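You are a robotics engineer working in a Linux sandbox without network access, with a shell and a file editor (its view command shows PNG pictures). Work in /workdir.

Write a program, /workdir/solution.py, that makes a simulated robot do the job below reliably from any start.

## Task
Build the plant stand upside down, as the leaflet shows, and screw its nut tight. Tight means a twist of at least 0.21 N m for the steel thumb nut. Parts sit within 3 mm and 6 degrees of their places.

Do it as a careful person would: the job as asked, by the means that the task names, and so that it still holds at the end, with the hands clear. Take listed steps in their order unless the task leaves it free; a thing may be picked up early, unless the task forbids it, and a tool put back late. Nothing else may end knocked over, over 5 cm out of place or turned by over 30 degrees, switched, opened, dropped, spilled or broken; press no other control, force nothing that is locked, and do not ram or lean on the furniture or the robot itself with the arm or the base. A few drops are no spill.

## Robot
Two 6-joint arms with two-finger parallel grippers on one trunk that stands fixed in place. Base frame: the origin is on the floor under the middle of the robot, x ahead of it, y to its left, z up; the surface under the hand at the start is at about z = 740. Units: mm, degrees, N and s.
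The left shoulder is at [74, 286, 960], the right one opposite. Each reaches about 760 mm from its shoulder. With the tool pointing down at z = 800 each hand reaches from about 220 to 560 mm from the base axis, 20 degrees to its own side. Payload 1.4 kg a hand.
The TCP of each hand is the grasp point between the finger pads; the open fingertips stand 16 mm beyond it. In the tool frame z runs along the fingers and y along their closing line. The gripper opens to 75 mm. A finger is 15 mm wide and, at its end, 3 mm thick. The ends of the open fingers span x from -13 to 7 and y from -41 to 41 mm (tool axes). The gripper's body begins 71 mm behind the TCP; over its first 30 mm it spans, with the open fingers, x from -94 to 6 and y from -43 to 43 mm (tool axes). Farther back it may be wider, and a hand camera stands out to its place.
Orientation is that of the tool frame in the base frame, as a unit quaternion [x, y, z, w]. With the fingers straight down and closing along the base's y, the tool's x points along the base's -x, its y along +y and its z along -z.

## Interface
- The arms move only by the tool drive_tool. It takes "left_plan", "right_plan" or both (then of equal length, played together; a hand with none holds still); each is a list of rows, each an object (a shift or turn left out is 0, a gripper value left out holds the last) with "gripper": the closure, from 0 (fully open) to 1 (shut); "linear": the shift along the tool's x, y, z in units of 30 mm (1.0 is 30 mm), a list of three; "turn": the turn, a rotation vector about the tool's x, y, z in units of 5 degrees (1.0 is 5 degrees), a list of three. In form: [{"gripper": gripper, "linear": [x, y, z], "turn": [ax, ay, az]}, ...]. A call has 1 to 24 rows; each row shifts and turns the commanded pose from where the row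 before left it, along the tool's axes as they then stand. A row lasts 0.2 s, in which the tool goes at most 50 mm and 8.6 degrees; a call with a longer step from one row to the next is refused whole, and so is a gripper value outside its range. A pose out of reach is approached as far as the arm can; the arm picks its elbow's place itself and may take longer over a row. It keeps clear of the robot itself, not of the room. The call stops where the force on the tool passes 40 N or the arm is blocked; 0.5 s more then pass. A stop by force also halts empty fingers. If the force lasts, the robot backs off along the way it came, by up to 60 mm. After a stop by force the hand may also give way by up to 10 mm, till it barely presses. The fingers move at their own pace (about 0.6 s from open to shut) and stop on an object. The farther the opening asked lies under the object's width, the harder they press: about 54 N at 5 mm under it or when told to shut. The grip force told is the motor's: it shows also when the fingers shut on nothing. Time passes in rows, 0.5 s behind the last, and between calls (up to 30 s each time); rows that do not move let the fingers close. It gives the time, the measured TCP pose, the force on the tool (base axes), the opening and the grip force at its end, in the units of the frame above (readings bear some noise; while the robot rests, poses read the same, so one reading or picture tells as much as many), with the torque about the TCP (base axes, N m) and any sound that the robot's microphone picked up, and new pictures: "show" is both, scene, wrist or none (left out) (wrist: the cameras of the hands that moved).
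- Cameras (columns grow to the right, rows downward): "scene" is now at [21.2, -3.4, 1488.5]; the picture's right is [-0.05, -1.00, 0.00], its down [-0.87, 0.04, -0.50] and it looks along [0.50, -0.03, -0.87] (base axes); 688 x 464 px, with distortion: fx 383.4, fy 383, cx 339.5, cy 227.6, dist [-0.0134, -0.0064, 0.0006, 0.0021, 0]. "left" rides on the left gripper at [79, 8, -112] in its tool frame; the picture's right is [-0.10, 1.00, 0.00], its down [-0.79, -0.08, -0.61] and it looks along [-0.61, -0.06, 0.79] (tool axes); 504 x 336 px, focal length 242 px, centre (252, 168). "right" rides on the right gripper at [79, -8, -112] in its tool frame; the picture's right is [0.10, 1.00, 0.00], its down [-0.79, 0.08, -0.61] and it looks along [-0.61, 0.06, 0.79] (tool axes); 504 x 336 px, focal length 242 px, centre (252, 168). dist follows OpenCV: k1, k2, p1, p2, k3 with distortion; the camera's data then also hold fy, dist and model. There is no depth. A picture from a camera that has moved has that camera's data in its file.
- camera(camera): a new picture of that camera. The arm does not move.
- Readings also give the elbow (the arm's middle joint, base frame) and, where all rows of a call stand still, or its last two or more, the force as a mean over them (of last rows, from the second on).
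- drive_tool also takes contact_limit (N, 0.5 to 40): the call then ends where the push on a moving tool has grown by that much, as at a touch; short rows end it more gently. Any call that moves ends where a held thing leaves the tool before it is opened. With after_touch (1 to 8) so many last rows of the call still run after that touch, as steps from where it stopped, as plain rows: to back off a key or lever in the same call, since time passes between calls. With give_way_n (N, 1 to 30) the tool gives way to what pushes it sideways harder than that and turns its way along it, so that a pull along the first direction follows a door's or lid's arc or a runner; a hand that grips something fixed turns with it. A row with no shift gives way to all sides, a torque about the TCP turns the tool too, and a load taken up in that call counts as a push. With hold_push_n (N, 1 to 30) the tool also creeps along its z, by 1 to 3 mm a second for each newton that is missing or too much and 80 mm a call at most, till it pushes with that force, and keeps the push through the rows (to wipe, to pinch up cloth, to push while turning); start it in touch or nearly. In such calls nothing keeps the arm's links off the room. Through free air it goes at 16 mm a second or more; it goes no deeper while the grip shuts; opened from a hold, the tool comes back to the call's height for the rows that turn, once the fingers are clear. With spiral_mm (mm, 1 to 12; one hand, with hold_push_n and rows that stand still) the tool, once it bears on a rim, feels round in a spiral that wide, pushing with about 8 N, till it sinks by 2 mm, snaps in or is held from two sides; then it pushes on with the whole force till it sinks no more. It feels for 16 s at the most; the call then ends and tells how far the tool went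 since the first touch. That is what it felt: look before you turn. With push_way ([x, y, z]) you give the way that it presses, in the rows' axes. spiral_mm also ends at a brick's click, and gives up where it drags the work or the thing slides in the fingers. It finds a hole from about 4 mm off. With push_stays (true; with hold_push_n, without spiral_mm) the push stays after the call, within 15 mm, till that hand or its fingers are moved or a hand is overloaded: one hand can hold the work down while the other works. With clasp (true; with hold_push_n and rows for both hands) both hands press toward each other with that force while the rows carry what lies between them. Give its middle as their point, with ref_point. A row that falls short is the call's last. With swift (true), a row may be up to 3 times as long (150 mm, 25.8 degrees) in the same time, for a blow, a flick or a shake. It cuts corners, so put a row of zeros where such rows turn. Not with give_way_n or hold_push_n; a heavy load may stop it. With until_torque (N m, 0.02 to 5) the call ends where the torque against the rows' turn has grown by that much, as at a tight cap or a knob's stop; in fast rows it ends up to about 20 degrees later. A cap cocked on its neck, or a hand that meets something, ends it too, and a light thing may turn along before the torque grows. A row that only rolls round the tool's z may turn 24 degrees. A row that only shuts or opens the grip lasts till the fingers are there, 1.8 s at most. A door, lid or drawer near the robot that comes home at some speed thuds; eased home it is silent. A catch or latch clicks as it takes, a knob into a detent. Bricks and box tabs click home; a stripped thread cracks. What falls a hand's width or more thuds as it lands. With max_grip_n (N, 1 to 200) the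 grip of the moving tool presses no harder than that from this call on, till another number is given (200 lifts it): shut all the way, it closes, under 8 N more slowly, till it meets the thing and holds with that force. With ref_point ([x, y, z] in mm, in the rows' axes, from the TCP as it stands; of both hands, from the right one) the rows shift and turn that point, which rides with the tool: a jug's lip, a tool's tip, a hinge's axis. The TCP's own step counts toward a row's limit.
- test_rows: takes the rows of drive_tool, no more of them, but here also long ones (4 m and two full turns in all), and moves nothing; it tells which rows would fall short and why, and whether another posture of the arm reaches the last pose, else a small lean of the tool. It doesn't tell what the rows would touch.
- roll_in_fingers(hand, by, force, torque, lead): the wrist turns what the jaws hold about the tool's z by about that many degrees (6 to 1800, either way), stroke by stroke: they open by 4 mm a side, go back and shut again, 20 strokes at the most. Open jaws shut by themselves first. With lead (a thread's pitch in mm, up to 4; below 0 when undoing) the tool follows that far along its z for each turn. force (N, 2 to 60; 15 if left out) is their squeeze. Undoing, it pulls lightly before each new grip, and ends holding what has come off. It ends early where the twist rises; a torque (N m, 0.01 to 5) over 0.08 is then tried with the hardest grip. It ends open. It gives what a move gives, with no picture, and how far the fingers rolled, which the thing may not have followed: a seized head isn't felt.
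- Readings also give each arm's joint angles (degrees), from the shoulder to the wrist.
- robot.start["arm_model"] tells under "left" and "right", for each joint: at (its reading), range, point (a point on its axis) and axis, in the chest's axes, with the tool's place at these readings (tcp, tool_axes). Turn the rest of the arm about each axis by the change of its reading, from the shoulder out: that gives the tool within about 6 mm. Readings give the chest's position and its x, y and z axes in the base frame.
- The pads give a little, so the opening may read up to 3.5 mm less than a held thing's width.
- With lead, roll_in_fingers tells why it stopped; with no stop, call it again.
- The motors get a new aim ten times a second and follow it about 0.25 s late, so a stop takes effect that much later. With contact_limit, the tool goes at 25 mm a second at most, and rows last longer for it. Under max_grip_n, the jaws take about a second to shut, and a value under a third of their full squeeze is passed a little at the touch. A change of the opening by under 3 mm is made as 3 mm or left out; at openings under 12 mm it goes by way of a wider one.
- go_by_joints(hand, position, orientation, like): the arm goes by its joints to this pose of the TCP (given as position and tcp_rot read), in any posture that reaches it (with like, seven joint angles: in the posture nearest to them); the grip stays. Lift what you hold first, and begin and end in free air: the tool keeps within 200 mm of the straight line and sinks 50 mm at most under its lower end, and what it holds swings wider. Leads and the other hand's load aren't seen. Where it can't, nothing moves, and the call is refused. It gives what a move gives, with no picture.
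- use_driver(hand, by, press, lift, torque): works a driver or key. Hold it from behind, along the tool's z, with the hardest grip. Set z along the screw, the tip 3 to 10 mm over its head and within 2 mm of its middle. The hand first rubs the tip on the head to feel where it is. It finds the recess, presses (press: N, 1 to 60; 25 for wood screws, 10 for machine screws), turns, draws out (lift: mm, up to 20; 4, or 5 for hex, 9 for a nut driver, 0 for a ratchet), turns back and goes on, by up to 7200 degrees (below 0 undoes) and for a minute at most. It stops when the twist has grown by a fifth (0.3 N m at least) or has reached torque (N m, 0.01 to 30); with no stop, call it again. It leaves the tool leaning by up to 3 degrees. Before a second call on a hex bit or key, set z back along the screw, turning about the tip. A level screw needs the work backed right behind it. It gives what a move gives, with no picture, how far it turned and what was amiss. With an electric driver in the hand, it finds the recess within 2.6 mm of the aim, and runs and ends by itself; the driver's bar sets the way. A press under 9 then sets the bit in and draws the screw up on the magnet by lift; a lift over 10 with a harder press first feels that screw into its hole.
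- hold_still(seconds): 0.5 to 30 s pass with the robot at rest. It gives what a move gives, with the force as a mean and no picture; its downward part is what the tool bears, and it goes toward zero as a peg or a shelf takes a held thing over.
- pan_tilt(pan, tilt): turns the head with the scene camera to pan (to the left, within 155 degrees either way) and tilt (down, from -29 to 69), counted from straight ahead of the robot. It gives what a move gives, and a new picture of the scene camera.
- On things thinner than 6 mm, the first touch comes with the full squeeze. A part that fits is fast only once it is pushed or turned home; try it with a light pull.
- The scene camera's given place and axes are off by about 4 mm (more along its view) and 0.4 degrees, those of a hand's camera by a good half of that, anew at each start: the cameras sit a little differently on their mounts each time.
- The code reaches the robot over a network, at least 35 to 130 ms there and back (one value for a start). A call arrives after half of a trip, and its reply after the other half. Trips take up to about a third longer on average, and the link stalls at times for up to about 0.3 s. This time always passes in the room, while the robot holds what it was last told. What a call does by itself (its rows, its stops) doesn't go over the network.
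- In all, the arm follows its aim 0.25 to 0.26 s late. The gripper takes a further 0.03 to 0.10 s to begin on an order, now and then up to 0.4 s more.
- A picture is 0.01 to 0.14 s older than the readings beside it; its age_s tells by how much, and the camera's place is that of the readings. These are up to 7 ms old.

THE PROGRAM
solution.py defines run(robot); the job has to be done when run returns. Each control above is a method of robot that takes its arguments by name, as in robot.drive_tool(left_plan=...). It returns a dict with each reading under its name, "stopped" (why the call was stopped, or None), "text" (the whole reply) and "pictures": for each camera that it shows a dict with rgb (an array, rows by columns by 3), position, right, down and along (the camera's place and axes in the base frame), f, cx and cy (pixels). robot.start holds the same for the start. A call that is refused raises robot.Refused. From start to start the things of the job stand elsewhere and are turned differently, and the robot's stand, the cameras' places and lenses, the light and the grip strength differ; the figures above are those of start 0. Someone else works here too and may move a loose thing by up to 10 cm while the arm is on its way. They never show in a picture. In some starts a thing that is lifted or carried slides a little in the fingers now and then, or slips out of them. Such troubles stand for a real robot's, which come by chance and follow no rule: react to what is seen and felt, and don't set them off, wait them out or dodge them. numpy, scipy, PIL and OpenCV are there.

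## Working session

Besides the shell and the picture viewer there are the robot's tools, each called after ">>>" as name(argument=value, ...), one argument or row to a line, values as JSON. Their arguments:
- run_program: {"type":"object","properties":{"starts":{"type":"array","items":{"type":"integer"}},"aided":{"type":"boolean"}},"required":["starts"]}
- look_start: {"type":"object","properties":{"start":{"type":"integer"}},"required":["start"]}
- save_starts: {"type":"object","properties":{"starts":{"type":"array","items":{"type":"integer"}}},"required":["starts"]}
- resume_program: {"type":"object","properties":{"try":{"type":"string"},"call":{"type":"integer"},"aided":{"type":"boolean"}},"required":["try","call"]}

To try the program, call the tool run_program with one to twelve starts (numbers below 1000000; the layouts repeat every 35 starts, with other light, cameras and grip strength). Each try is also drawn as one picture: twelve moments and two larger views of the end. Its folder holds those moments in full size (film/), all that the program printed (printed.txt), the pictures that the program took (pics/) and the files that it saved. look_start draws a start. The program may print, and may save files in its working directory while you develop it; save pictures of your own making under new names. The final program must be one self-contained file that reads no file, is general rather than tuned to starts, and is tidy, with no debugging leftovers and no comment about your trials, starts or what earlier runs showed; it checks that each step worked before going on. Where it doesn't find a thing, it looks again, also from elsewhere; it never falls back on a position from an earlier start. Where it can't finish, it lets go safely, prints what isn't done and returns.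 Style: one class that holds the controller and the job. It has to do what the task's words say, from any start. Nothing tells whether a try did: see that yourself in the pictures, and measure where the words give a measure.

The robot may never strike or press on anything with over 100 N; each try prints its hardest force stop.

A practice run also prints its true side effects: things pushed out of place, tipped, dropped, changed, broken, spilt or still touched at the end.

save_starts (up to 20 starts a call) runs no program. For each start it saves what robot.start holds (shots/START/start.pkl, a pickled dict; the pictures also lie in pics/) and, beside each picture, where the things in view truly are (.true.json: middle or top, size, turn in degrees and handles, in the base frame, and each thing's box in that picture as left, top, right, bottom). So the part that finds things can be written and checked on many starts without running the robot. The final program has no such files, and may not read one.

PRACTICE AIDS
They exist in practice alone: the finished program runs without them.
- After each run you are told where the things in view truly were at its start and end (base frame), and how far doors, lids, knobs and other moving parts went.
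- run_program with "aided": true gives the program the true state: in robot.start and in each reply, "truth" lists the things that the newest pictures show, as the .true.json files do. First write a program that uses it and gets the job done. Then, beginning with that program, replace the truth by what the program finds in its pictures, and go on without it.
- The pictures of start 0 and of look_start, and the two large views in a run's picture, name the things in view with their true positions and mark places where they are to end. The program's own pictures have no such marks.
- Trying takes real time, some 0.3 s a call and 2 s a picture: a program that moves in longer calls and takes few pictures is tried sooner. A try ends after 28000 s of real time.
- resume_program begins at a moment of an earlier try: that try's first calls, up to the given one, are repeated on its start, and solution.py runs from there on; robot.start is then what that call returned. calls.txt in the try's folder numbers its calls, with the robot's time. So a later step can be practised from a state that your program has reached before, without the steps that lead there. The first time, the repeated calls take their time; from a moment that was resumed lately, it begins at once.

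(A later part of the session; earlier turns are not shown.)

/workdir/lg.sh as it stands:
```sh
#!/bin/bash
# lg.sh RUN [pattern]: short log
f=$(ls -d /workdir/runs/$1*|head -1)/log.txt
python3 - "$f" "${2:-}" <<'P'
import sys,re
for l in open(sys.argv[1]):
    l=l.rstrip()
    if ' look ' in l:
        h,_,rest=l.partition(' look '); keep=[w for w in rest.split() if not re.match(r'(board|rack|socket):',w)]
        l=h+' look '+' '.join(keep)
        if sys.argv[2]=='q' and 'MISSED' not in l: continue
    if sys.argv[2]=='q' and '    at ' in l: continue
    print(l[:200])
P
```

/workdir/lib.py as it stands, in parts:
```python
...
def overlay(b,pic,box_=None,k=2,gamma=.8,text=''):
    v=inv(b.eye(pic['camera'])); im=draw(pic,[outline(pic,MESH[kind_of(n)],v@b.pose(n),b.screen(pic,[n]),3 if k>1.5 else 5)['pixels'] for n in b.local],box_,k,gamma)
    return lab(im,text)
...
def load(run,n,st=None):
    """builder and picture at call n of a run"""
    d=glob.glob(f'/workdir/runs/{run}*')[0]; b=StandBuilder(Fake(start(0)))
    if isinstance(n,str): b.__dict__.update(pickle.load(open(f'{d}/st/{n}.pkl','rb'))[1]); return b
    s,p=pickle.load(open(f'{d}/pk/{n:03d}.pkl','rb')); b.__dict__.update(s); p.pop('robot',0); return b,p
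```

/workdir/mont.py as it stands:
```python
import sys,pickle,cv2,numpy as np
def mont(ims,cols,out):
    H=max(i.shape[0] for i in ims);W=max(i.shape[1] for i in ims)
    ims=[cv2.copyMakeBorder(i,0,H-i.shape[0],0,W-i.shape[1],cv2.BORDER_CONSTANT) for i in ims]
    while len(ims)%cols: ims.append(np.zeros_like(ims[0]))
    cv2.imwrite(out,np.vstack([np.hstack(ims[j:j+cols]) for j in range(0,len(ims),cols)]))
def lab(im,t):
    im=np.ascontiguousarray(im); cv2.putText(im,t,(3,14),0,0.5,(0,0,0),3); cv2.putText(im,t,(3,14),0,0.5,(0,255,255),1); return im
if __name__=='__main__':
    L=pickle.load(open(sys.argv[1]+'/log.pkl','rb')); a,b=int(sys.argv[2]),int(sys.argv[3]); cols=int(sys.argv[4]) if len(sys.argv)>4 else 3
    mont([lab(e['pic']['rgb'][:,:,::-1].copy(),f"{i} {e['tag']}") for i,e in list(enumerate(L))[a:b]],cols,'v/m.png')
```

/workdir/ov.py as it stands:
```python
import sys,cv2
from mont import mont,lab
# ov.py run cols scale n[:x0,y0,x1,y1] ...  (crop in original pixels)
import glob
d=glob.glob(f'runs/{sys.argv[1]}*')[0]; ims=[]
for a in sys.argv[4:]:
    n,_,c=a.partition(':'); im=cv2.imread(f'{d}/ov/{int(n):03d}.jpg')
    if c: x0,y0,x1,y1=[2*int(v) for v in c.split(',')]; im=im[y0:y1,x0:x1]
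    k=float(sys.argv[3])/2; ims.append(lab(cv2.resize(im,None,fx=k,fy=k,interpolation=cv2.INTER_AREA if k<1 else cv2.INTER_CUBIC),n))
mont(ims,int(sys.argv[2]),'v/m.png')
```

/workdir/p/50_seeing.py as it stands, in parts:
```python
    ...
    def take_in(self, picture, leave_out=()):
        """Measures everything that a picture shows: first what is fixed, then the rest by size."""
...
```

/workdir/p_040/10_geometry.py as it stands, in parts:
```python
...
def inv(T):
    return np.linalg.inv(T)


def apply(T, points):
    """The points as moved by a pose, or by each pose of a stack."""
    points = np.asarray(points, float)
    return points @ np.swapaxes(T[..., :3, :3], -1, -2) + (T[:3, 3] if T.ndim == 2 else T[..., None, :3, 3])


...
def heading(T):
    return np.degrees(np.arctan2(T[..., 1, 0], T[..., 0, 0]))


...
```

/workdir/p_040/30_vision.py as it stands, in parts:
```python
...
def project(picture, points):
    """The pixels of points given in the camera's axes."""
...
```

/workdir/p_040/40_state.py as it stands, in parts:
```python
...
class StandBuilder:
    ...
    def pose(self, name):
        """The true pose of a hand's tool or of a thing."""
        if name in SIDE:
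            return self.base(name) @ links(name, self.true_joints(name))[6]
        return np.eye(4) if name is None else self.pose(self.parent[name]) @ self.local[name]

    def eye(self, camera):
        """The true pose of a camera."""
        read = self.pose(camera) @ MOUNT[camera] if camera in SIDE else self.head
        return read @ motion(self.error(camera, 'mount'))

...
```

>>> run_program(
  starts=[269,270,271,272,273,274,275,276,277,278,279,292],
)

```text
start 269: the program ran to its end; ended at 888 s after 592 calls; force stops 0; side effects: none; picture: runs/040_start269/film.png
truly, at the start (base frame, mm): round stand top middle [425.0, 30.0, 839.0], turned -90.0 degrees; maple cleat middle [288.0, 194.0, 761.0], turned -166.0 degrees; turned pillar middle [320.0, 374.0, 815.0], turned 139.0 degrees; curved walnut leg middle [409.0, -140.0, 810.0], turned 0.0 degrees; curved walnut leg middle [409.0, -196.0, 810.0], turned 0.0 degrees; curved walnut leg middle [409.0, -252.0, 810.0], turned 0.0 degrees; curved walnut leg middle [409.0, -308.0, 810.0], turned 0.0 degrees; brass leg plate middle [512.0, 189.0, 758.0], turned -123.0 degrees; steel thumb nut middle [439.0, 409.0, 760.0], turned 3.0 degrees; leg holder middle [384.0, -224.0, 768.0], turned -90.0 degrees; plant stand board middle [385.0, 30.0, 746.0], turned -90.0 degrees; pillar holder middle [465.0, 320.0, 763.0], turned -90.0 degrees; plant stand leaflet middle [684.0, 42.0, 873.0], turned -88.0 degrees
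truly, at the end (base frame, mm): round stand top middle [318.0, 39.0, 839.0], turned 92.0 degrees; maple cleat middle [318.0, 38.0, 777.0], turned 92.0 degrees; turned pillar middle [318.0, 38.0, 833.0], turned -89.0 degrees; curved walnut leg middle [254.0, 38.0, 904.0], turned -179.0 degrees; curved walnut leg middle [319.0, -26.0, 904.0], turned -89.0 degrees; curved walnut leg middle [383.0, 39.0, 904.0], turned 1.0 degrees; curved walnut leg middle [317.0, 103.0, 904.0], turned 91.0 degrees; brass leg plate middle [318.0, 39.0, 903.0], turned 176.0 degrees; steel thumb nut middle [318.0, 39.0, 917.0], turned 113.0 degrees; leg holder middle [384.0, -224.0, 768.0], turned -90.0 degrees; pillar holder middle [465.0, 320.0, 763.0], turned -90.0 degrees
The stand is built, and its nut took a twist of 0.36 N m.
fitted ['cleat', 'pillar', 'leg1', 'leg2', 'leg3', 'leg4', 'plate', 'nut'] real 1537s cpu 100s

start 270: the program ran to its end; ended at 914 s after 709 calls; force stops 0; side effects: none; picture: runs/040_start270/film.png
truly, at the start (base frame, mm): round stand top middle [527.0, 8.0, 839.0], turned -88.0 degrees; maple cleat middle [368.0, -27.0, 761.0], turned 91.0 degrees; turned pillar middle [476.0, 234.0, 815.0], turned -76.0 degrees; curved walnut leg middle [516.0, -163.0, 810.0], turned 2.0 degrees; curved walnut leg middle [518.0, -219.0, 810.0], turned 2.0 degrees; curved walnut leg middle [520.0, -275.0, 810.0], turned 2.0 degrees; curved walnut leg middle [522.0, -331.0, 810.0], turned 2.0 degrees; brass leg plate middle [613.0, 177.0, 758.0], turned 114.0 degrees; steel thumb nut middle [404.0, 362.0, 760.0], turned 78.0 degrees; leg holder middle [494.0, -248.0, 768.0], turned -88.0 degrees; plant stand board middle [487.0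, 6.0, 746.0], turned -88.0 degrees; pillar holder middle [557.0, 299.0, 763.0], turned -88.0 degrees
truly, at the end (base frame, mm): round stand top middle [371.0, -21.0, 839.0], turned 39.0 degrees; maple cleat middle [371.0, -20.0, 777.0], turned -141.0 degrees; turned pillar middle [371.0, -20.0, 833.0], turned 37.0 degrees; curved walnut leg middle [319.0, -59.0, 904.0], turned -143.0 degrees; curved walnut leg middle [332.0, 31.0, 904.0], turned 127.0 degrees; curved walnut leg middle [422.0, 18.0, 904.0], turned 37.0 degrees; curved walnut leg middle [410.0, -72.0, 904.0], turned -53.0 degrees; brass leg plate middle [370.0, -21.0, 903.0], turned 79.0 degrees; steel thumb nut middle [371.0, -21.0, 917.0], turned -50.0 degrees; leg holder middle [494.0, -248.0, 768.0], turned -88.0 degrees; pillar holder middle [557.0, 299.0, 763.0], turned -88.0 degrees
The stand is built, and its nut took a twist of 0.38 N m.
fitted ['cleat', 'pillar', 'leg1', 'leg2', 'leg3', 'leg4', 'plate', 'nut'] real 1622s cpu 91s

start 271: the program ran to its end; ended at 902 s after 631 calls; force stops 0; side effects: none; picture: runs/040_start271/film.png
truly, at the start (base frame, mm): round stand top middle [352.0, 45.0, 839.0], turned 172.0 degrees; maple cleat middle [334.0, 254.0, 761.0], turned -37.0 degrees; turned pillar middle [479.0, 309.0, 815.0], turned -126.0 degrees; curved walnut leg middle [484.0, -126.0, 810.0], turned -1.0 degrees; curved walnut leg middle [484.0, -182.0, 810.0], turned -1.0 degrees; curved walnut leg middle [483.0, -238.0, 810.0], turned -1.0 degrees; curved walnut leg middle [482.0, -294.0, 810.0], turned -1.0 degrees; brass leg plate middle [588.0, 202.0, 758.0], turned 170.0 degrees; leg holder middle [458.0, -210.0, 768.0], turned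 -91.0 degrees; plant stand board middle [462.0, 44.0, 746.0], turned -91.0 degrees; pillar holder middle [545.0, 333.0, 763.0], turned -91.0 degrees
truly, at the end (base frame, mm): round stand top middle [363.0, 43.0, 839.0], turned -42.0 degrees; maple cleat middle [363.0, 43.0, 777.0], turned -42.0 degrees; turned pillar middle [363.0, 43.0, 833.0], turned -135.0 degrees; curved walnut leg middle [317.0, 88.0, 904.0], turned 135.0 degrees; curved walnut leg middle [318.0, -3.0, 904.0], turned -135.0 degrees; curved walnut leg middle [409.0, 89.0, 904.0], turned 45.0 degrees; curved walnut leg middle [409.0, -3.0, 904.0], turned -45.0 degrees; brass leg plate middle [363.0, 43.0, 903.0], turned 129.0 degrees; steel thumb nut middle [363.0, 43.0, 917.0], turned 115.0 degrees; leg holder middle [458.0, -210.0, 768.0], turned -91.0 degrees; pillar holder middle [546.0, 333.0, 763.0], turned -91.0 degrees
The stand is built, and its nut took a twist of 0.39 N m.
fitted ['cleat', 'pillar', 'leg1', 'leg2', 'leg3', 'leg4', 'plate', 'nut'] real 1562s cpu 99s

start 272: the program ran to its end; ended at 945 s after 639 calls; force stops 0; side effects: none; picture: runs/040_start272/film.png
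truly, at the start (base frame, mm): round stand top middle [303.0, -47.0, 839.0], turned -83.0 degrees; maple cleat middle [327.0, 193.0, 761.0], turned -89.0 degrees; turned pillar middle [278.0, 436.0, 763.0], turned -64.0 degrees; curved walnut leg middle [418.0, -196.0, 810.0], turned 1.0 degrees; curved walnut leg middle [419.0, -252.0, 810.0], turned 1.0 degrees; curved walnut leg middle [419.0, -308.0, 810.0], turned 1.0 degrees; curved walnut leg middle [420.0, -364.0, 810.0], turned 1.0 degrees; brass leg plate middle [512.0, -50.0, 758.0], turned -159.0 degrees; steel thumb nut middle [258.0, 291.0, 760.0], turned 129.0 degrees; leg holder middle [394.0, -280.0, 768.0], turned -89.0 degrees; plant stand board middle [391.0, -26.0, 746.0], turned -89.0 degrees; pillar holder middle [466.0, 265.0, 763.0], turned -89.0 degrees; plant stand leaflet middle [693.0, -49.0, 873.0], turned -89.0 degrees
truly, at the end (base frame, mm): round stand top middle [310.0, -35.0, 839.0], turned -137.0 degrees; maple cleat middle [310.0, -34.0, 777.0], turned -138.0 degrees; turned pillar middle [310.0, -34.0, 833.0], turned 131.0 degrees; curved walnut leg middle [352.0, -83.0, 904.0], turned -49.0 degrees; curved walnut leg middle [358.0, 8.0, 904.0], turned 41.0 degrees; curved walnut leg middle [261.0, -77.0, 904.0], turned -139.0 degrees; curved walnut leg middle [267.0, 14.0, 904.0], turned 131.0 degrees; brass leg plate middle [310.0, -35.0, 903.0], turned -149.0 degrees; steel thumb nut middle [310.0, -35.0, 917.0], turned -55.0 degrees; leg holder middle [394.0, -280.0, 768.0], turned -89.0 degrees; pillar holder middle [466.0, 265.0, 763.0], turned -89.0 degrees
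The stand is built, and its nut took a twist of 0.36 N m.
fitted ['cleat', 'pillar', 'leg1', 'leg2', 'leg3', 'leg4', 'plate', 'nut'] real 1673s cpu 96s

start 273: the program ran to its end; ended at 1293 s after 853 calls; force stops 0; side effects: none; picture: runs/040_start273/film.png
truly, at the start (base frame, mm): round stand top middle [351.0, -43.0, 839.0], turned 68.0 degrees; maple cleat middle [353.0, 166.0, 761.0], turned -174.0 degrees; turned pillar middle [447.0, 260.0, 815.0], turned 89.0 degrees; curved walnut leg middle [459.0, -213.0, 810.0], turned 0.0 degrees; curved walnut leg middle [459.0, -269.0, 810.0], turned 0.0 degrees; curved walnut leg middle [459.0, -325.0, 810.0], turned 0.0 degrees; curved walnut leg middle [458.0, -381.0, 810.0], turned 0.0 degrees; brass leg plate middle [512.0, 12.0, 758.0], turned -175.0 degrees; steel thumb nut middle [363.0, 271.0, 760.0], turned -123.0 degrees; pillar holder middle [518.0, 246.0, 763.0], turned -90.0 degrees; plant stand board middle [436.0, -43.0, 746.0], turned -90.0 degrees; leg holder middle [434.0, -297.0, 768.0], turned -90.0 degrees
truly, at the end (base frame, mm): round stand top middle [351.0, 1.0, 839.0], turned -87.0 degrees; maple cleat middle [351.0, 1.0, 777.0], turned -87.0 degrees; turned pillar middle [351.0, 1.0, 833.0], turned 91.0 degrees; curved walnut leg middle [352.0, -64.0, 904.0], turned -89.0 degrees; curved walnut leg middle [286.0, 0.0, 904.0], turned -179.0 degrees; curved walnut leg middle [416.0, 2.0, 904.0], turned 1.0 degrees; curved walnut leg middle [350.0, 66.0, 904.0], turned 91.0 degrees; brass leg plate middle [351.0, 1.0, 903.0], turned 100.0 degrees; steel thumb nut middle [351.0, 1.0, 917.0], turned 49.0 degrees; leg holder middle [434.0, -297.0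, 768.0], turned -90.0 degrees; pillar holder middle [518.0, 246.0, 763.0], turned -90.0 degrees
The stand is built, and its nut took a twist of 0.35 N m.
fitted ['cleat', 'pillar', 'leg1', 'leg2', 'leg3', 'leg4', 'plate', 'nut'] real 2208s cpu 170s

start 274: the program ran to its end; ended at 1087 s after 742 calls; force stops 0; side effects: none; picture: runs/040_start274/film.png
truly, at the start (base frame, mm): round stand top middle [349.0, 92.0, 839.0], turned 94.0 degrees; maple cleat middle [393.0, 286.0, 761.0], turned 113.0 degrees; turned pillar middle [471.0, 478.0, 769.0], turned -169.0 degrees; curved walnut leg middle [442.0, -100.0, 810.0], turned -2.0 degrees; curved walnut leg middle [440.0, -156.0, 810.0], turned -2.0 degrees; curved walnut leg middle [438.0, -212.0, 810.0], turned -2.0 degrees; curved walnut leg middle [436.0, -268.0, 810.0], turned -2.0 degrees; brass leg plate middle [542.0, 131.0, 758.0], turned 14.0 degrees; steel thumb nut middle [310.0, 435.0, 760.0], turned -61.0 degrees; pillar holder middle [516.0, 357.0, 763.0], turned -92.0 degrees; plant stand board middle [425.0, 71.0, 746.0], turned -92.0 degrees; leg holder middle [414.0, -183.0, 768.0], turned -92.0 degrees; plant stand leaflet middle [728.0, 177.0, 873.0], turned -92.0 degrees
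truly, at the end (base frame, mm): round stand top middle [332.0, 32.0, 839.0], turned -126.0 degrees; maple cleat middle [332.0, 32.0, 777.0], turned -127.0 degrees; turned pillar middle [332.0, 32.0, 833.0], turned -129.0 degrees; curved walnut leg middle [291.0, -19.0, 904.0], turned -129.0 degrees; curved walnut leg middle [282.0, 72.0, 904.0], turned 141.0 degrees; curved walnut leg middle [372.0, 82.0, 904.0], turned 51.0 degrees; curved walnut leg middle [382.0, -9.0, 904.0], turned -39.0 degrees; brass leg plate middle [332.0, 31.0, 903.0], turned -16.0 degrees; steel thumb nut middle [332.0, 32.0, 917.0], turned -97.0 degrees; pillar holder middle [516.0, 357.0, 763.0], turned -92.0 degrees; leg holder middle [414.0, -184.0, 768.0], turned -92.0 degrees
The stand is built, and its nut took a twist of 0.37 N m.
fitted ['cleat', 'pillar', 'leg1', 'leg2', 'leg3', 'leg4', 'plate', 'nut'] real 1864s cpu 105s

start 275: the program ran to its end; ended at 907 s after 599 calls; force stops 0; side effects: none; picture: runs/040_start275/film.png
truly, at the start (base frame, mm): round stand top middle [426.0, -68.0, 839.0], turned -83.0 degrees; maple cleat middle [294.0, -88.0, 761.0], turned -87.0 degrees; turned pillar middle [285.0, 135.0, 815.0], turned 71.0 degrees; curved walnut leg middle [417.0, -265.0, 810.0], turned 3.0 degrees; curved walnut leg middle [420.0, -321.0, 810.0], turned 3.0 degrees; curved walnut leg middle [422.0, -377.0, 810.0], turned 3.0 degrees; curved walnut leg middle [425.0, -433.0, 810.0], turned 3.0 degrees; brass leg plate middle [448.0, 77.0, 758.0], turned -87.0 degrees; steel thumb nut middle [289.0, 242.0, 760.0], turned -53.0 degrees; leg holder middle [396.0, -350.0, 768.0], turned -87.0 degrees; plant stand board middle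 [386.0, -96.0, 746.0], turned -87.0 degrees; pillar holder middle [453.0, 197.0, 763.0], turned -87.0 degrees; plant stand leaflet middle [694.0, -49.0, 873.0], turned -92.0 degrees
truly, at the end (base frame, mm): round stand top middle [319.0, -23.0, 839.0], turned -155.0 degrees; maple cleat middle [318.0, -23.0, 777.0], turned 24.0 degrees; turned pillar middle [318.0, -23.0, 833.0], turned -68.0 degrees; curved walnut leg middle [342.0, -83.0, 904.0], turned -68.0 degrees; curved walnut leg middle [378.0, 1.0, 904.0], turned 22.0 degrees; curved walnut leg middle [258.0, -47.0, 904.0], turned -158.0 degrees; curved walnut leg middle [294.0, 37.0, 904.0], turned 112.0 degrees; brass leg plate middle [319.0, -23.0, 903.0], turned 18.0 degrees; steel thumb nut middle [319.0, -23.0, 917.0], turned 42.0 degrees; leg holder middle [396.0, -350.0, 768.0], turned -87.0 degrees; pillar holder middle [453.0, 197.0, 763.0], turned -88.0 degrees
The stand is built, and its nut took a twist of 0.36 N m.
fitted ['cleat', 'pillar', 'leg1', 'leg2', 'leg3', 'leg4', 'plate', 'nut'] real 1564s cpu 85s

start 276: the program ran to its end; ended at 1143 s after 735 calls; force stops 0; side effects: none; picture: runs/040_start276/film.png
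truly, at the start (base frame, mm): round stand top middle [475.0, -20.0, 839.0], turned -90.0 degrees; maple cleat middle [333.0, 189.0, 761.0], turned -149.0 degrees; turned pillar middle [579.0, 243.0, 815.0], turned -3.0 degrees; curved walnut leg middle [459.0, -190.0, 810.0], turned 0.0 degrees; curved walnut leg middle [459.0, -246.0, 810.0], turned 0.0 degrees; curved walnut leg middle [459.0, -302.0, 810.0], turned 0.0 degrees; curved walnut leg middle [459.0, -358.0, 810.0], turned 0.0 degrees; brass leg plate middle [555.0, 129.0, 758.0], turned -40.0 degrees; steel thumb nut middle [432.0, 401.0, 748.0], turned 151.0 degrees; leg holder middle [434.0, -274.0, 768.0], turned -90.0 degrees; pillar holder middle [515.0, 270.0, 763.0], turned -90.0 degrees
truly, at the end (base frame, mm): round stand top middle [345.0, -23.0, 839.0], turned -4.0 degrees; maple cleat middle [345.0, -23.0, 777.0], turned 176.0 degrees; turned pillar middle [345.0, -23.0, 833.0], turned 84.0 degrees; curved walnut leg middle [280.0, -17.0, 904.0], turned 174.0 degrees; curved walnut leg middle [351.0, 41.0, 904.0], turned 84.0 degrees; curved walnut leg middle [339.0, -88.0, 904.0], turned -96.0 degrees; curved walnut leg middle [409.0, -29.0, 904.0], turned -6.0 degrees; brass leg plate middle [344.0, -23.0, 903.0], turned -134.0 degrees; steel thumb nut middle [345.0, -23.0, 917.0], turned 88.0 degrees; leg holder middle [434.0, -274.0, 768.0], turned -90.0 degrees; pillar holder middle [515.0, 270.0, 763.0], turned -90.0 degrees
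The stand is built, and its nut took a twist of 0.40 N m.
fitted ['cleat', 'pillar', 'leg1', 'leg2', 'leg3', 'leg4', 'plate', 'nut'] real 1795s cpu 160s

start 277: the program ran to its end; ended at 826 s after 581 calls; force stops 0; side effects: none; picture: runs/040_start277/film.png
truly, at the start (base frame, mm): round stand top middle [272.0, -401.0, 839.0], turned -136.0 degrees; maple cleat middle [204.0, -226.0, 761.0], turned -41.0 degrees; turned pillar middle [434.0, -11.0, 815.0], turned 86.0 degrees; curved walnut leg middle [138.0, -507.0, 810.0], turned -46.0 degrees; curved walnut leg middle [98.0, -545.0, 810.0], turned -46.0 degrees; curved walnut leg middle [57.0, -584.0, 810.0], turned -46.0 degrees; curved walnut leg middle [17.0, -623.0, 810.0], turned -46.0 degrees; brass leg plate middle [446.0, -320.0, 758.0], turned -25.0 degrees; steel thumb nut middle [507.0, -96.0, 760.0], turned -68.0 degrees; leg holder middle [60.0, -546.0, 768.0], turned -136.0 degrees; plant stand board middle [245.0, -372.0, 746.0], turned -136.0 degrees; pillar holder middle [510.0, -230.0, 763.0], turned -136.0 degrees; plant stand leaflet middle [474.0, -568.0, 873.0], turned -134.0 degrees
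truly, at the end (base frame, mm): round stand top middle [362.0, -129.0, 839.0], turned -145.0 degrees; maple cleat middle [362.0, -129.0, 777.0], turned 35.0 degrees; turned pillar middle [362.0, -129.0, 833.0], turned 34.0 degrees; curved walnut leg middle [398.0, -183.0, 904.0], turned -56.0 degrees; curved walnut leg middle [415.0, -93.0, 904.0], turned 34.0 degrees; curved walnut leg middle [308.0, -165.0, 904.0], turned -146.0 degrees; curved walnut leg middle [326.0, -75.0, 904.0], turned 124.0 degrees; brass leg plate middle [362.0, -129.0, 903.0], turned 51.0 degrees; steel thumb nut middle [362.0, -129.0, 917.0], turned 28.0 degrees; leg holder middle [61.0, -546.0, 768.0], turned -136.0 degrees; plant stand board middle [245.0, -372.0, 746.0], turned -136.0 degrees; plant stand leaflet middle [474.0, -568.0, 873.0], turned -134.0 degrees
The stand is built, and its nut took a twist of 0.34 N m.
fitted ['cleat', 'pillar', 'leg1', 'leg2', 'leg3', 'leg4', 'plate', 'nut'] real 1526s cpu 92s

start 278: the program ran to its end; ended at 899 s after 619 calls; force stops 0; side effects: none; picture: runs/040_start278/film.png
truly, at the start (base frame, mm): round stand top middle [525.0, 30.0, 839.0], turned -90.0 degrees; maple cleat middle [370.0, 181.0, 761.0], turned -78.0 degrees; turned pillar middle [371.0, 398.0, 815.0], turned -111.0 degrees; curved walnut leg middle [509.0, -140.0, 810.0], turned 0.0 degrees; curved walnut leg middle [509.0, -196.0, 810.0], turned 0.0 degrees; curved walnut leg middle [509.0, -252.0, 810.0], turned 0.0 degrees; curved walnut leg middle [509.0, -308.0, 810.0], turned 0.0 degrees; brass leg plate middle [608.0, 200.0, 758.0], turned -142.0 degrees; steel thumb nut middle [359.0, 310.0, 760.0], turned -38.0 degrees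; plant stand board middle [485.0, 30.0, 746.0], turned -90.0 degrees; pillar holder middle [565.0, 320.0, 763.0], turned -90.0 degrees; leg holder middle [484.0, -224.0, 768.0], turned -90.0 degrees
truly, at the end (base frame, mm): round stand top middle [399.0, 10.0, 839.0], turned 88.0 degrees; maple cleat middle [399.0, 11.0, 777.0], turned 87.0 degrees; turned pillar middle [399.0, 11.0, 833.0], turned 85.0 degrees; curved walnut leg middle [394.0, -54.0, 904.0], turned -95.0 degrees; curved walnut leg middle [335.0, 16.0, 904.0], turned 175.0 degrees; curved walnut leg middle [464.0, 5.0, 904.0], turned -5.0 degrees; curved walnut leg middle [405.0, 75.0, 904.0], turned 85.0 degrees; brass leg plate middle [399.0, 11.0, 903.0], turned 121.0 degrees; steel thumb nut middle [399.0, 10.0, 917.0], turned -121.0 degrees; leg holder middle [484.0, -224.0, 768.0], turned -90.0 degrees
The stand is built, and its nut took a twist of 0.42 N m.
fitted ['cleat', 'pillar', 'leg1', 'leg2', 'leg3', 'leg4', 'plate', 'nut'] real 1569s cpu 93s

start 279: the program ran to its end; ended at 936 s after 659 calls; force stops 0; side effects: none; picture: runs/040_start279/film.png
truly, at the start (base frame, mm): round stand top middle [525.0, 30.0, 839.0], turned -90.0 degrees; maple cleat middle [478.0, 237.0, 761.0], turned 84.0 degrees; turned pillar middle [498.0, 380.0, 815.0], turned -101.0 degrees; curved walnut leg middle [509.0, -140.0, 810.0], turned 0.0 degrees; curved walnut leg middle [509.0, -196.0, 810.0], turned 0.0 degrees; curved walnut leg middle [509.0, -252.0, 810.0], turned 0.0 degrees; curved walnut leg middle [509.0, -308.0, 810.0], turned 0.0 degrees; brass leg plate middle [635.0, 172.0, 758.0], turned -8.0 degrees; steel thumb nut middle [364.0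, 315.0, 760.0], turned -10.0 degrees; plant stand board middle [485.0, 30.0, 746.0], turned -90.0 degrees; pillar holder middle [565.0, 320.0, 763.0], turned -90.0 degrees; leg holder middle [484.0, -224.0, 768.0], turned -90.0 degrees
truly, at the end (base frame, mm): round stand top middle [388.0, 3.0, 839.0], turned 72.0 degrees; maple cleat middle [388.0, 3.0, 777.0], turned 72.0 degrees; turned pillar middle [388.0, 3.0, 833.0], turned -20.0 degrees; curved walnut leg middle [366.0, -58.0, 904.0], turned -110.0 degrees; curved walnut leg middle [327.0, 24.0, 904.0], turned 160.0 degrees; curved walnut leg middle [449.0, -19.0, 904.0], turned -19.0 degrees; curved walnut leg middle [410.0, 64.0, 904.0], turned 70.0 degrees; brass leg plate middle [388.0, 3.0, 903.0], turned -120.0 degrees; steel thumb nut middle [388.0, 3.0, 917.0], turned -166.0 degrees; leg holder middle [484.0, -224.0, 768.0], turned -90.0 degrees
The stand is built, and its nut took a twist of 0.38 N m.
fitted ['cleat', 'pillar', 'leg1', 'leg2', 'leg3', 'leg4', 'plate', 'nut'] real 1681s cpu 98s

start 292: the program ran to its end; ended at 980 s after 662 calls; force stops 0; side effects: none; picture: runs/040_start292/film.png
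truly, at the start (base frame, mm): round stand top middle [525.0, 30.0, 839.0], turned -90.0 degrees; maple cleat middle [359.0, 234.0, 761.0], turned -1.0 degrees; turned pillar middle [585.0, 199.0, 775.0], turned 87.0 degrees; curved walnut leg middle [509.0, -140.0, 810.0], turned 0.0 degrees; curved walnut leg middle [509.0, -196.0, 810.0], turned 0.0 degrees; curved walnut leg middle [509.0, -252.0, 810.0], turned 0.0 degrees; curved walnut leg middle [509.0, -308.0, 810.0], turned 0.0 degrees; brass leg plate middle [630.0, 193.0, 758.0], turned 65.0 degrees; steel thumb nut middle [502.0, 418.0, 760.0], turned 40.0 degrees; plant stand board middle [485.0, 30.0, 746.0], turned -90.0 degrees; leg holder middle [484.0, -224.0, 768.0], turned -90.0 degrees; pillar holder middle [565.0, 320.0, 763.0], turned -90.0 degrees
truly, at the end (base frame, mm): round stand top middle [374.0, -6.0, 839.0], turned 86.0 degrees; maple cleat middle [374.0, -6.0, 777.0], turned -94.0 degrees; turned pillar middle [374.0, -6.0, 833.0], turned -96.0 degrees; curved walnut leg middle [367.0, -71.0, 904.0], turned -96.0 degrees; curved walnut leg middle [310.0, 1.0, 904.0], turned 174.0 degrees; curved walnut leg middle [439.0, -14.0, 904.0], turned -6.0 degrees; curved walnut leg middle [382.0, 58.0, 904.0], turned 84.0 degrees; brass leg plate middle [374.0, -6.0, 903.0], turned -30.0 degrees; steel thumb nut middle [374.0, -6.0, 917.0], turned -158.0 degrees; leg holder middle [484.0, -224.0, 768.0], turned -90.0 degrees
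The stand is built, and its nut took a twist of 0.39 N m.
fitted ['cleat', 'pillar', 'leg1', 'leg2', 'leg3', 'leg4', 'plate', 'nut'] real 1700s cpu 101s
```

```bash
cd /workdir; cat > ev.sh <<'EOF'
#!/bin/bash
# ev.sh RUNPREFIX: notable events of each start
for d in /workdir/runs/$1*; do echo "== $(basename $d)"; grep -E "took False|enter .* False|SLID|PUT OFF|FAILED|locate .* False|shove|put down|move part|left the tool|thud|STOPPED|Traceback|stopped" $d/log.txt | sed -E 's/ +/ /g; s/\[ /[/g' | cut -c1-${2:-70} | tr '\n' ';' | cut -c1-${3:-900}; echo; done
EOF
chmod +x ev.sh; ./ev.sh 040; ./ev.sh 039 | grep -v "^$" | head -30
```

```text
== 040_start269

== 040_start270

== 040_start271

== 040_start272
[71 133s] SLID pillar left [2.1 0.1 2.6 -0. -3.3 -0.4];[297 437s] SLID leg4 left [-1.7 0. 4.4 0.1 3.1 0.2];[333 477s] enter leg4 False;[425 603s] SLID nut right [1.8 0. -2.2 0.2 -0.1 0.4];

== 040_start273
 [47] drive_tool: stopped in row 7 (left hand): the held thing left th;[75 140s] enter cleat False;[88 158s] SLID cleat right [0.8 0.2 -3.1 -0.1 0.3 -0.1];[90 162s] enter cleat False;[98 175s] move part cleat [347.5 2.2 937.4] -> [336.8 171.3 751.8] [0.; [184] drive_tool: stopped in row 5 (left hand): the held thing left t;[184 309s] TRAVEL FAILED left [343.7 0.9 1054.9];[305 477s] SLID leg2 right [3.8 -0.7 -0.8 -1.6 1.2 -0.3];[371 566s] TRAVEL FAILED left [201.4 15.5 970.8];[442 665s] SLID leg4 right [5. -0.5 -0.7 -1.5 -1.4 0. ];[442 665s] TRAVEL FAILED left [200.6 14.2 970.7];[480 730s] enter leg4 False;[538 821s] enter leg4 False;

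== 040_start274
[202 313s] SLID leg2 right [1.6 0. 4.3 -0.2 -1.6 0.2];[333 479s] enter leg3 False;

== 040_start275
[67 135s] SLID pillar right [16.9 0.3 30.6 -0.6 1.8 0.1];

== 040_start276
 [309] drive_tool: stopped in row 7 (right hand): the held thing left ;[336 524s] move part leg4 [430.1 -353.9 807.4] -> [332.7 115.9 776.9] ;

== 040_start277
[39 75s] SLID cleat right [-0.4 0.2 1.9 -0.3 -13.9 -0.1];

== 040_start278

== 040_start279

== 040_start292
[320 457s] SLID leg3 right [2.3 -0.7 -0.8 -0.6 -0.8 0. ];

== 039_start257
[38 72s] locate plate False;[222 300s] SLID leg2 right [-2.2 -0.3 -3.3 -0.3 -3. 0.7];[263 351s] enter leg2 False;[432 570s] shove plate [630.4 195.1 752.6];[432 570s] shoved False;[436 580s] shove plate [630.2 195.3 752.7];[436 580s] shoved False;[454 621s] shove plate [630.2 195.6 752.6];[454 621s] shoved False;[454 621s] PUT OFF the plate cannot be grasped where it lies;[458 630s] shove plate [630.6 194.8 752.6];[458 630s] shoved False;[462 640s] shove plate [630.7 195.7 752.3];[462 640s] shoved False;[466 650s] shove plate [630.1 195.2 753.1];[466 650s] shoved False;[466 650s] STOPPED the plate cannot be grasped where it lies;
== 039_start258
[95 157s] enter cleat False;[180 269s] SLID leg1 right [4.2 -0.1 8.1 -0.7 5.3 -0.2];
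== 039_start259
[99 175s] SLID leg1 right [4.5 -0.2 7.9 0.3 5.9 0.5];[138 220s] enter leg1 False;[359 501s] SLID plate left [0.4 0.2 2.8 0.5 0.1 0.1];
== 039_start260
== 039_start261
== 039_start262
[144 195s] SLID leg1 right [-0.6 -0.3 1.4 0.2 5.4 0.4];[225 287s] enter leg2 False;[236 308s] SLID leg2 left [7.7 -0.3 -4.4 1. 2.6 -0.6];[240 310s] SLID leg2 left [-3.9 0.1 3.9 0.2 -0.1 -0.9];[412 515s] took False gap 46.9 ;
== 039_start263
== 039_start264
== 039_start265
[22 54s] SLID socket left [3.3 -18.4 -10.3 0.2 0.9 3.5];[28 94s] SLID socket scene [12.6 12. -2.1 0.5 0.1 -0.9];[40 135s] shove cleat [256.4 0.8 740.5];[40 135s] shoved False;[54 171s] shove cleat [256.9 -1.2 741.3];[54 171s] shoved False;[62 201s] took False gap 69.9 ;[68 216s] shove cleat [257.6 -0.7 741.8];[68 216s] shoved False;[68 216s] PUT OFF the cleat cannot be grasped where it lies;[75 243s] shove cleat [258.3 1. 743.6];[75 243s] shoved False;[79 254s] shove cleat [258.9 0.9 744.2];[79 254s] shoved False;[84 266s] shove cleat [258.2 0.9 744.5];[84 266s] shoved False;[84 266s] STOPPED the cleat cannot be grasped where it lies;
== 039_start266
[120 175s] SLID leg1 right [0.8 -0.1 4.7 -0.3 -0.4 0.4];[203 268s] SLID leg3 right [-0.2 -0.4 10.6 0.2 4.6 0.8];
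== 039_start267
 [27] drive_tool: stopped in row 5 (left hand): the held thing left th;[50 98s] SLID cleat left [0.5 0.2 -0.3 -0.2 4.1 0.2];[83 132s] enter cleat False;[131 190s] enter cleat False;[177 242s] enter cleat False;[353 465s] SLID leg2 right [-3.4 -0.1 -1.7 -0.2 -4.5 0.5];[432 587s] SLID leg3 left [-1.1 -0.1 6. 1.1 3.3 -0.1];[489 659s] TRAVEL FAILED left [222.3 15.6 977.2];
== 039_start268
[216 322s] SLID leg2 right [5.4 -0.3 13.7 0.3 6.3 0.3];
```

```bash
cd /workdir; ./lg.sh 039_start267 | awk '/take cleat/{f=1} f' | grep -v " look .*doubt [0-9.]* *$" | sed -E 's/(leg[1-4]|plate|nut|pillar):[0-9.\/]+ ?//g; s/WIDE- ?//g; s/ +/ /g' | cut -c1-130 | head -90
```

```text
[19 47s] take cleat left lean 45 [37.1 -0. 19.3]
[22 52s] look left doubt 0.6 top:0.70/326/2 cleat:0.91/182/2 
[24 53s] look left doubt 0.5 top:0.69/291/5 cleat:0.91/194/3 
[26 56s] took True gap 43.2 [-0. 0. -0.4 -0. 0.3 0. ]
 [27] drive_tool: stopped in row 5 (left hand): the held thing left the tool; the commanded pose is now the measured one
[29 63s] look scene top:0.76/216/1 cleat:0.35/105/5 cleat:0.82/106/14 
[32 68s] look left doubt 0.5 top:0.66/247/0 
[32 68s] find cleat True [371.8 87.4 752.4] yaw 104 tilt 0 cleat:0.95/246/0
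[32 68s] locate cleat True
[32 68s] take cleat left lean 45 [37.1 -0. 19.3]
[35 75s] look left doubt 0.5 top:0.71/327/1 cleat:0.90/185/1 
[37 76s] look left doubt 0.5 top:0.70/296/1 cleat:0.90/194/3 
[39 80s] took True gap 43.1 [-0.3 0. 0.1 -0. -0. 0. ]
[41 82s] look left doubt 0.5 top:0.68/396/1 cleat:0.94/181/1 
[41 82s] MARK cleat_held
[43 86s] look left doubt 0.8 top:0.89/58/1 cleat:0.91/182/0 
[47 97s] look right doubt 0.6 top:0.66/219/1 cleat:0.90/165/1 
[47 97s] MARK cleat_gate
[49 98s] at [-0.6 0.6 5.9 0. 0. 0.1] want [-0. 0. 6.] push 0.0
[50 98s] SLID cleat left [ 0.5 0.2 -0.3 -0.2 4.1 0.2]
[50 98s] look left doubt 0.5 top:0.57/499/13 cleat:0.76/159/6 cleat:0.96/132/0 
[51 98s] look right doubt 0.5 top:0.65/183/1 cleat:0.94/157/1 
[53 102s] at [-0.7 -1.4 -0.2 -0.4 0.3 -0.2] want [ 0.1 0. -5.1] push 1.5
[55 104s] at [-0.5 -1.6 0. -0.3 0.4 0. ] want [ 0.4 1.1 -3.2] push 2.5
[57 107s] at [-0.9 0.8 -0.2 -0.2 0.2 -0.1] want [ 0.4 1.1 -5. ] push 1.5
[59 110s] at [-0.7 1.4 -0.3 -0.1 0.1 -0.2] want [ 1.1 0.6 -3.2] push 2.5
[61 111s] at [-1. 1.1 4.8 0.4 -0.1 -0.2] want [0. 0. 6.] push 0.0
[62 111s] look left doubt 0.6 top:0.58/521/9 cleat:0.93/133/0 
[63 111s] look right doubt 0.5 top:0.66/183/4 cleat:0.93/158/4 
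[65 113s] at [ 0.4 -0.2 -1. -0.4 0.2 -0.1] want [ 0.9 0.6 -4.9] push 1.5
[67 116s] at [ 0.3 0.1 -1.7 -0.4 0.3 -0. ] want [ 1.3 1.1 -4. ] push 2.5
[69 118s] at [ 0.3 0.5 -1.5 -0.4 0. -0. ] want [ 1.3 1.1 -4.9] push 1.5
[71 121s] at [-0.1 1.7 -2. -0. 0. -0.3] want [ 1.9 -0.2 -4.4] push 2.5
[73 122s] at [ 0.3 2.5 1.8 0.3 -0.1 -0.1] want [-0.1 0.1 6. ] push 0.0
[74 122s] look left doubt 0.6 top:0.58/528/4 cleat:0.94/132/0 
[75 122s] look right doubt 0.5 top:0.66/183/3 cleat:0.95/158/2 
[77 124s] at [ 1.4 -1.6 -1. -0.4 0.2 0.1] want [ 1.9 -0.2 -5. ] push 1.5
[79 127s] at [ 1.3 -1.1 -1.2 -0.6 0.3 -0.1] want [ 1.9 2. -4. ] push 2.5
[81 130s] at [ 1. 1.3 -0.8 -0.3 0.1 -0.1] want [ 1.9 2. -5. ] push 1.5
[83 132s] at [ 0.5 1. -1.4 0.2 -0.2 0.1] want [-0.9 0.3 -3.8] push 2.5
[83 132s] enter cleat False
[85 138s] at [ 0.1 0.6 140.5 0.2 -0.1 -0.2] want [ 0.3 1.2 140.1] push 0.0
[87 139s] at [ 0.7 0.8 163.6 0.1 -0.2 -0.2] want [ 0.6 1.3 164.1] push 0.0
[90 146s] at [ 1. -1.5 172.9 -0.4 0. -0.1] want [ -0. 0. 172.] push 0.0
[91 146s] look left doubt 0.7 top:0.92/55/1 cleat:0.93/143/0 
[92 147s] at [ 0.7 -1.3 151. -0.3 0.2 0.1] want [ -0. 0. 150.] push 0.0
[93 151s] at [-0.3 -2.2 24.6 -0.5 0.3 0.2] want [-0. 0.1 20. ] push 0.0
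[95 156s] look right doubt 0.6 top:0.63/303/5 cleat:0.90/158/2 
[95 156s] MARK cleat_gate
[97 157s] at [-0.9 -0. 7.8 0.1 -0. 0.3] want [0. 0. 6.] push 0.0
[98 157s] look left doubt 0.5 top:0.55/482/3 cleat:0.95/137/0 
[99 157s] look right doubt 0.5 top:0.59/272/1 cleat:0.82/157/1 
[101 160s] at [-1.7 -1.8 -0.7 -0.2 0.1 0. ] want [ 0. 0. -5.] push 1.5
[103 162s] at [-1.6 -1. -0.4 -0.6 0.3 -0.3] want [ 0.9 0.9 -3.7] push 2.5
[105 165s] at [-1.1 0.3 -0.8 -0.3 0.2 -0.1] want [ 0.9 0.9 -5. ] push 1.5
[107 168s] at [-0.9 0.7 -0.8 -0.2 0. -0.4] want [ 1.6 0.8 -3.8] push 2.5
[109 169s] at [-0.7 1.8 1.9 0.6 -0.3 -0.4] want [0. 0. 6.] push 0.0
[110 169s] look left doubt 0.6 top:0.59/520/3 cleat:0.95/132/0 
[111 169s] look right doubt 0.5 top:0.61/265/2 cleat:0.93/156/0 
[113 171s] at [-0.1 0.2 -0.4 -0.4 0.2 0. ] want [ 1.5 0.9 -5. ] push 1.5
[115 174s] at [ 0.3 1.5 -1. -0.2 0.1 -0.2] want [ 2.1 0.4 -3.4] push 2.5
[117 176s] at [-0.7 -0.1 -1. -0.2 0.1 -0.1] want [ 2. 0.4 -5. ] push 1.5
[119 179s] at [ 0.5 0.8 -1.4 -0.2 0.2 -0.4] want [ 2.8 0.3 -4. ] push 2.5
[121 180s] at [ 0.5 1.7 2.2 0.5 -0.1 -0.1] want [-0. 0. 6.] push 0.0
[122 180s] look left doubt 0.6 top:0.59/529/2 cleat:0.94/139/0 
[123 180s] look right doubt 0.5 top:0.62/262/7 cleat:0.93/157/6 
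[125 183s] at [ 2.3 -0.9 -0.9 -0.6 0.1 -0.1] want [ 2.8 0.3 -5. ] push 1.5
[127 185s] at [ 2.3 0.2 -1.1 -0.3 0.1 -0.2] want [ 2.2 1.2 -3.9] push 2.5
[129 188s] at [ 2.4 0.2 -0.8 -0.3 0.2 0. ] want [ 2.3 1.2 -5. ] push 1.5
[131 190s] at [ 2.5 0.7 -0.9 0.3 -0.1 0.1] want [ 1.6 0. -3.8] push 2.5
[131 190s] enter cleat False
[133 196s] at [ 2.2 -0.1 142.5 -0. -0. -0. ] want [ 2.8 0.6 140.1] push 0.0
[134 197s] at [ 3.5 0.1 167.4 -0. -0. -0. ] want [ 2.9 0.8 164.1] push 0.0
[135 198s] at [ 0.8 -1.5 173.2 -0.3 0.2 0.1] want [ 0. 0. 172.] push 0.0
[136 198s] look left doubt 0.7 top:0.92/55/1 cleat:0.94/143/0 
[137 200s] at [ 0.8 -0.2 152.8 -0.3 0.1 -0.1] want [ -0. 0.1 150. ] push 0.0
[139 204s] at [-0. 0.3 23.8 -0.5 0.1 -0.1] want [-0. 0.1 20. ] push 0.0
[141 207s] look right doubt 0.5 top:0.56/314/4 cleat:0.80/153/3 
[141 207s] MARK cleat_gate
[143 209s] at [-0.2 0.3 7.3 0.2 -0.1 -0. ] want [0. 0. 6.] push 0.0
[144 209s] look left doubt 0.4 top:0.59/531/3 cleat:0.95/136/2 
[145 209s] look right doubt 0.4 top:0.55/315/0 top:0.62/313/4 cleat:0.85/150/4 
[147 212s] at [-0.9 1.2 -1.7 -0.1 0.3 -0.1] want [-0. 0.1 -5. ] push 1.5
[149 215s] at [-1.1 1.7 -1.6 -0.1 0.3 -0.4] want [ 0.4 -0.6 -4.7] push 2.5
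[151 217s] at [-1.1 0.7 -1.3 0.1 0.1 -0. ] want [ 0.4 -0.6 -5. ] push 1.5
[153 220s] at [-0.3 1.2 -1.7 0.1 0.2 -0.4] want [ 1.2 -1.2 -4.3] push 2.5
[155 221s] at [ 0.7 2.9 1.1 0.7 -0.2 -0.2] want [-0. 0. 6.] push 0.0
[156 221s] look left doubt 0.6 top:0.60/519/3 cleat:0.95/138/0 
[157 221s] look right doubt 0.4 top:0.57/256/1 cleat:0.86/151/2 
[159 223s] at [ 0.1 0.3 -1.4 -0.3 0.1 -0.3] want [ 1.2 -1.2 -5. ] push 1.5
```

```bash
cd /workdir; export OMP_NUM_THREADS=1 OPENBLAS_NUM_THREADS=1; ./lg.sh 039_start267 | awk '/^\[177 /{f=1} f' | grep -v " look .*doubt [0-9.]* *$" | sed -E 's/(leg[1-4]|plate|nut|pillar):[0-9.\/]+ ?//g; s/WIDE- ?//g; s/ +/ /g' | cut -c1-130 | head -32; python ov.py 039_start267 2 1.0 62:100,20,440,250 63:120,60,400,260 122:100,20,440,250 123:120,60,400,260
```

```text
[177 242s] at [ 0.4 -0.4 -1.2 0.1 -0.3 -0. ] want [-0.8 -1.5 -4.1] push 2.5
[177 242s] enter cleat False
[179 248s] at [ 0.2 -1.2 134.1 -0.3 -0.5 -0.1] want [ 0.4 -0.3 135.1] push 0.0
[180 249s] at [ 0.2 -0.8 163.1 -0.3 -0.6 -0.3] want [ 0.6 -0.1 164.1] push 0.0
[182 256s] at [ -0.4 -1. 173. -0.5 -0.3 -0.2] want [ -0. 0. 172.] push 0.0
[183 256s] look left doubt 0.7 top:0.90/55/2 cleat:0.92/146/0 
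[184 257s] at [ 0.6 -1.1 149.9 -0.5 0.2 0.2] want [ -0.1 0.1 150. ] push 0.0
[185 261s] at [-1.8 -0.2 23.6 -0. -0. -0. ] want [-0.2 0.2 20.1] push 0.0
[188 268s] look right doubt 0.6 top:0.65/346/21 cleat:0.88/154/2 
[188 268s] MARK cleat_gate
[190 269s] at [-0.5 -0.4 8.4 -0.1 -0.2 0. ] want [0. 0.2 5.9] push 0.0
[191 269s] look left doubt 0.5 top:0.54/476/3 top:0.58/474/3 cleat:0.94/140/0 
[192 269s] look right doubt 0.5 top:0.60/305/3 cleat:0.89/153/0 
[194 272s] at [-0.7 -0.8 -0.5 -0.4 0.2 0.1] want [ 0. 0. -5.] push 1.5
[196 274s] at [-0.8 -0.3 -0.3 -0.6 0.2 -0.3] want [ 0.8 0.8 -3.6] push 2.5
[198 277s] at [-1.1 0.7 -0.6 -0.3 0.2 0.1] want [ 0.8 0.8 -5. ] push 1.5
[200 279s] at [-1.5 2.2 -0.7 -0.3 0.5 -0.4] want [ 1.7 0.3 -3.7] push 2.5
[202 280s] at [-0.6 2.5 3.2 0.3 0.1 -0.2] want [0. 0. 6.] push 0.0
[203 280s] look left doubt 0.6 top:0.60/521/3 cleat:0.94/139/0 
[204 280s] look right doubt 0.5 top:0.60/285/6 cleat:0.85/152/0 
[205 283s] at [-0.6 0.7 -1.4 -0.4 0.1 -0.3] want [ 1.5 0.4 -5. ] push 1.5
[206 286s] at [-0.3 0.5 -1.1 -0.5 -0. -0.1] want [ 1.9 0.2 -4.3] push 2.5
[207 288s] at [-0.4 1.5 -1.7 -0.3 0. -0.3] want [ 1.9 0.2 -5. ] push 1.5
[208 290s] at [-0.3 1.4 -1.5 0. 0.1 -0.1] want [ 2.2 -0.5 -4.7] push 2.5
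[209 291s] at [-0.7 2.2 1.3 0.4 -0. 0. ] want [-0.1 0.1 6. ] push 0.0
[210 291s] look left doubt 0.6 top:0.59/526/8 cleat:0.94/138/0 
[211 291s] look right doubt 0.5 top:0.59/285/1 cleat:0.82/154/0 
[212 294s] at [ 1.3 -0.6 -2.8 -0.4 0.1 -0.2] want [ 2.1 -0.5 -5. ] push 1.5
[213 297s] at [ 2.5 0.1 -6.7 -0.5 -0.4 -0.3] want [ 2.1 0.3 -5.8] push 2.5
[213 297s] enter cleat True
[214 298s] at [ -0.3 0.2 -13. -0.2 -0.3 0.1] want [ -0. 0. -14.2] push 0.5
[215 299s] at [ -0.4 0.6 -13.8 -0.1 -0.3 0. ] want [ -0. 0. -14.2] push 2.0
```

View /workdir/v/m.png

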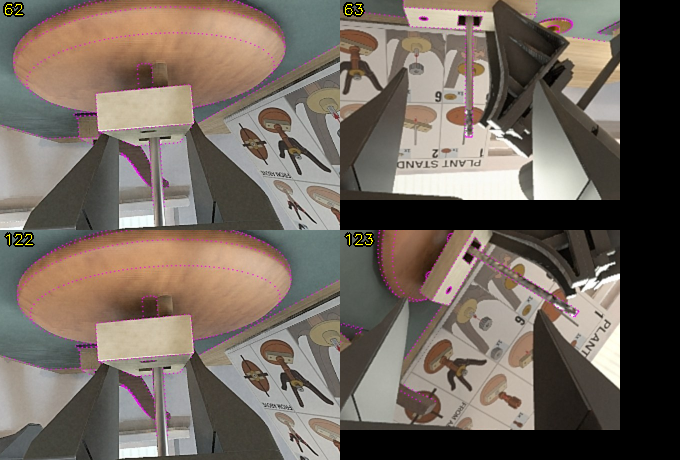

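```bash
cd /workdir; export OMP_NUM_THREADS=1 OPENBLAS_NUM_THREADS=1; cat > y6.py <<'EOF'
from lib import *
ims=[]
for n in (62,63,122,123,210,211):
    b,p=load('039_start267',n); b.take_in(p)
    c=project(p,apply(inv(b.eye(p['camera']))@b.pose('top'),[(0,0,25)]))[0].astype(int)
    w,h=(50,40) if p['camera']=='left' else (80,64)
    x0=max(c[0]-w,0); y0=max(c[1]-h,0)
    im=overlay(b,p,(x0,y0,x0+2*w,y0+2*h),k=250/w,text=str(n)); ims.append(im[:400,:500])
    print(n,(inv(b.pose('board'))@b.pose('top'))[:3,3],heading(b.pose('top')),b.local['cleat'][:3,3])
cv2.imwrite('v/m.png',np.vstack([np.hstack(ims[i:i+2]) for i in (0,2,4)]))
for n in (32,43,47,50,51,217,220,225,230):
    try: b,p=load('039_start267',n); b.take_in(p); print(n,(inv(b.pose('board'))@b.pose('top'))[:3,3],heading(b.pose('top')))
    except Exception: pass
EOF
python y6.py; grep -n "move stand\|stand at" runs/039_start267/log.txt | head -3
```

```text
62 [39.42 -1.18  0.17] 99.46024310058591 [-8.37 -0.1  39.56]
63 [39.67 -0.5   0.18] 99.42934561111863 [-8.59  0.06 39.7 ]
122 [39.99  0.6   0.23] 99.47966244874894 [-8.47 -0.12 39.53]
123 [40.06 -0.43  0.23] 99.48320266365025 [-8.82  0.03 39.91]
210 [40.74 -0.02  0.11] 90.07486773511262 [-8.54 -0.13 39.45]
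211 [40.75  0.23  0.11] 90.08776478422647 [-8.54 -0.14 39.49]
32 [39.8  -0.26  0.24] 98.396073275337
43 [39.44 -0.3   0.19] 98.49323322874076
47 [39.51 -0.39  0.18] 97.93177859968354
50 [39.71 -0.26  0.14] 99.23540716471712
51 [39.73 -0.22  0.14] 99.25514954376168
220 [40.27  0.83  0.1 ] 89.8043282412935
189:[280 374s] move stand [522.4  31.3 752. ] 89 -> [392.4  21.4 752.3] 75
195:[297 396s]  stand at [392.   21.4 752.5] 75
260:[397 528s] move stand [392.1  21.8 752.4] 75 -> [372.3  -8.7 752.3] 15
```

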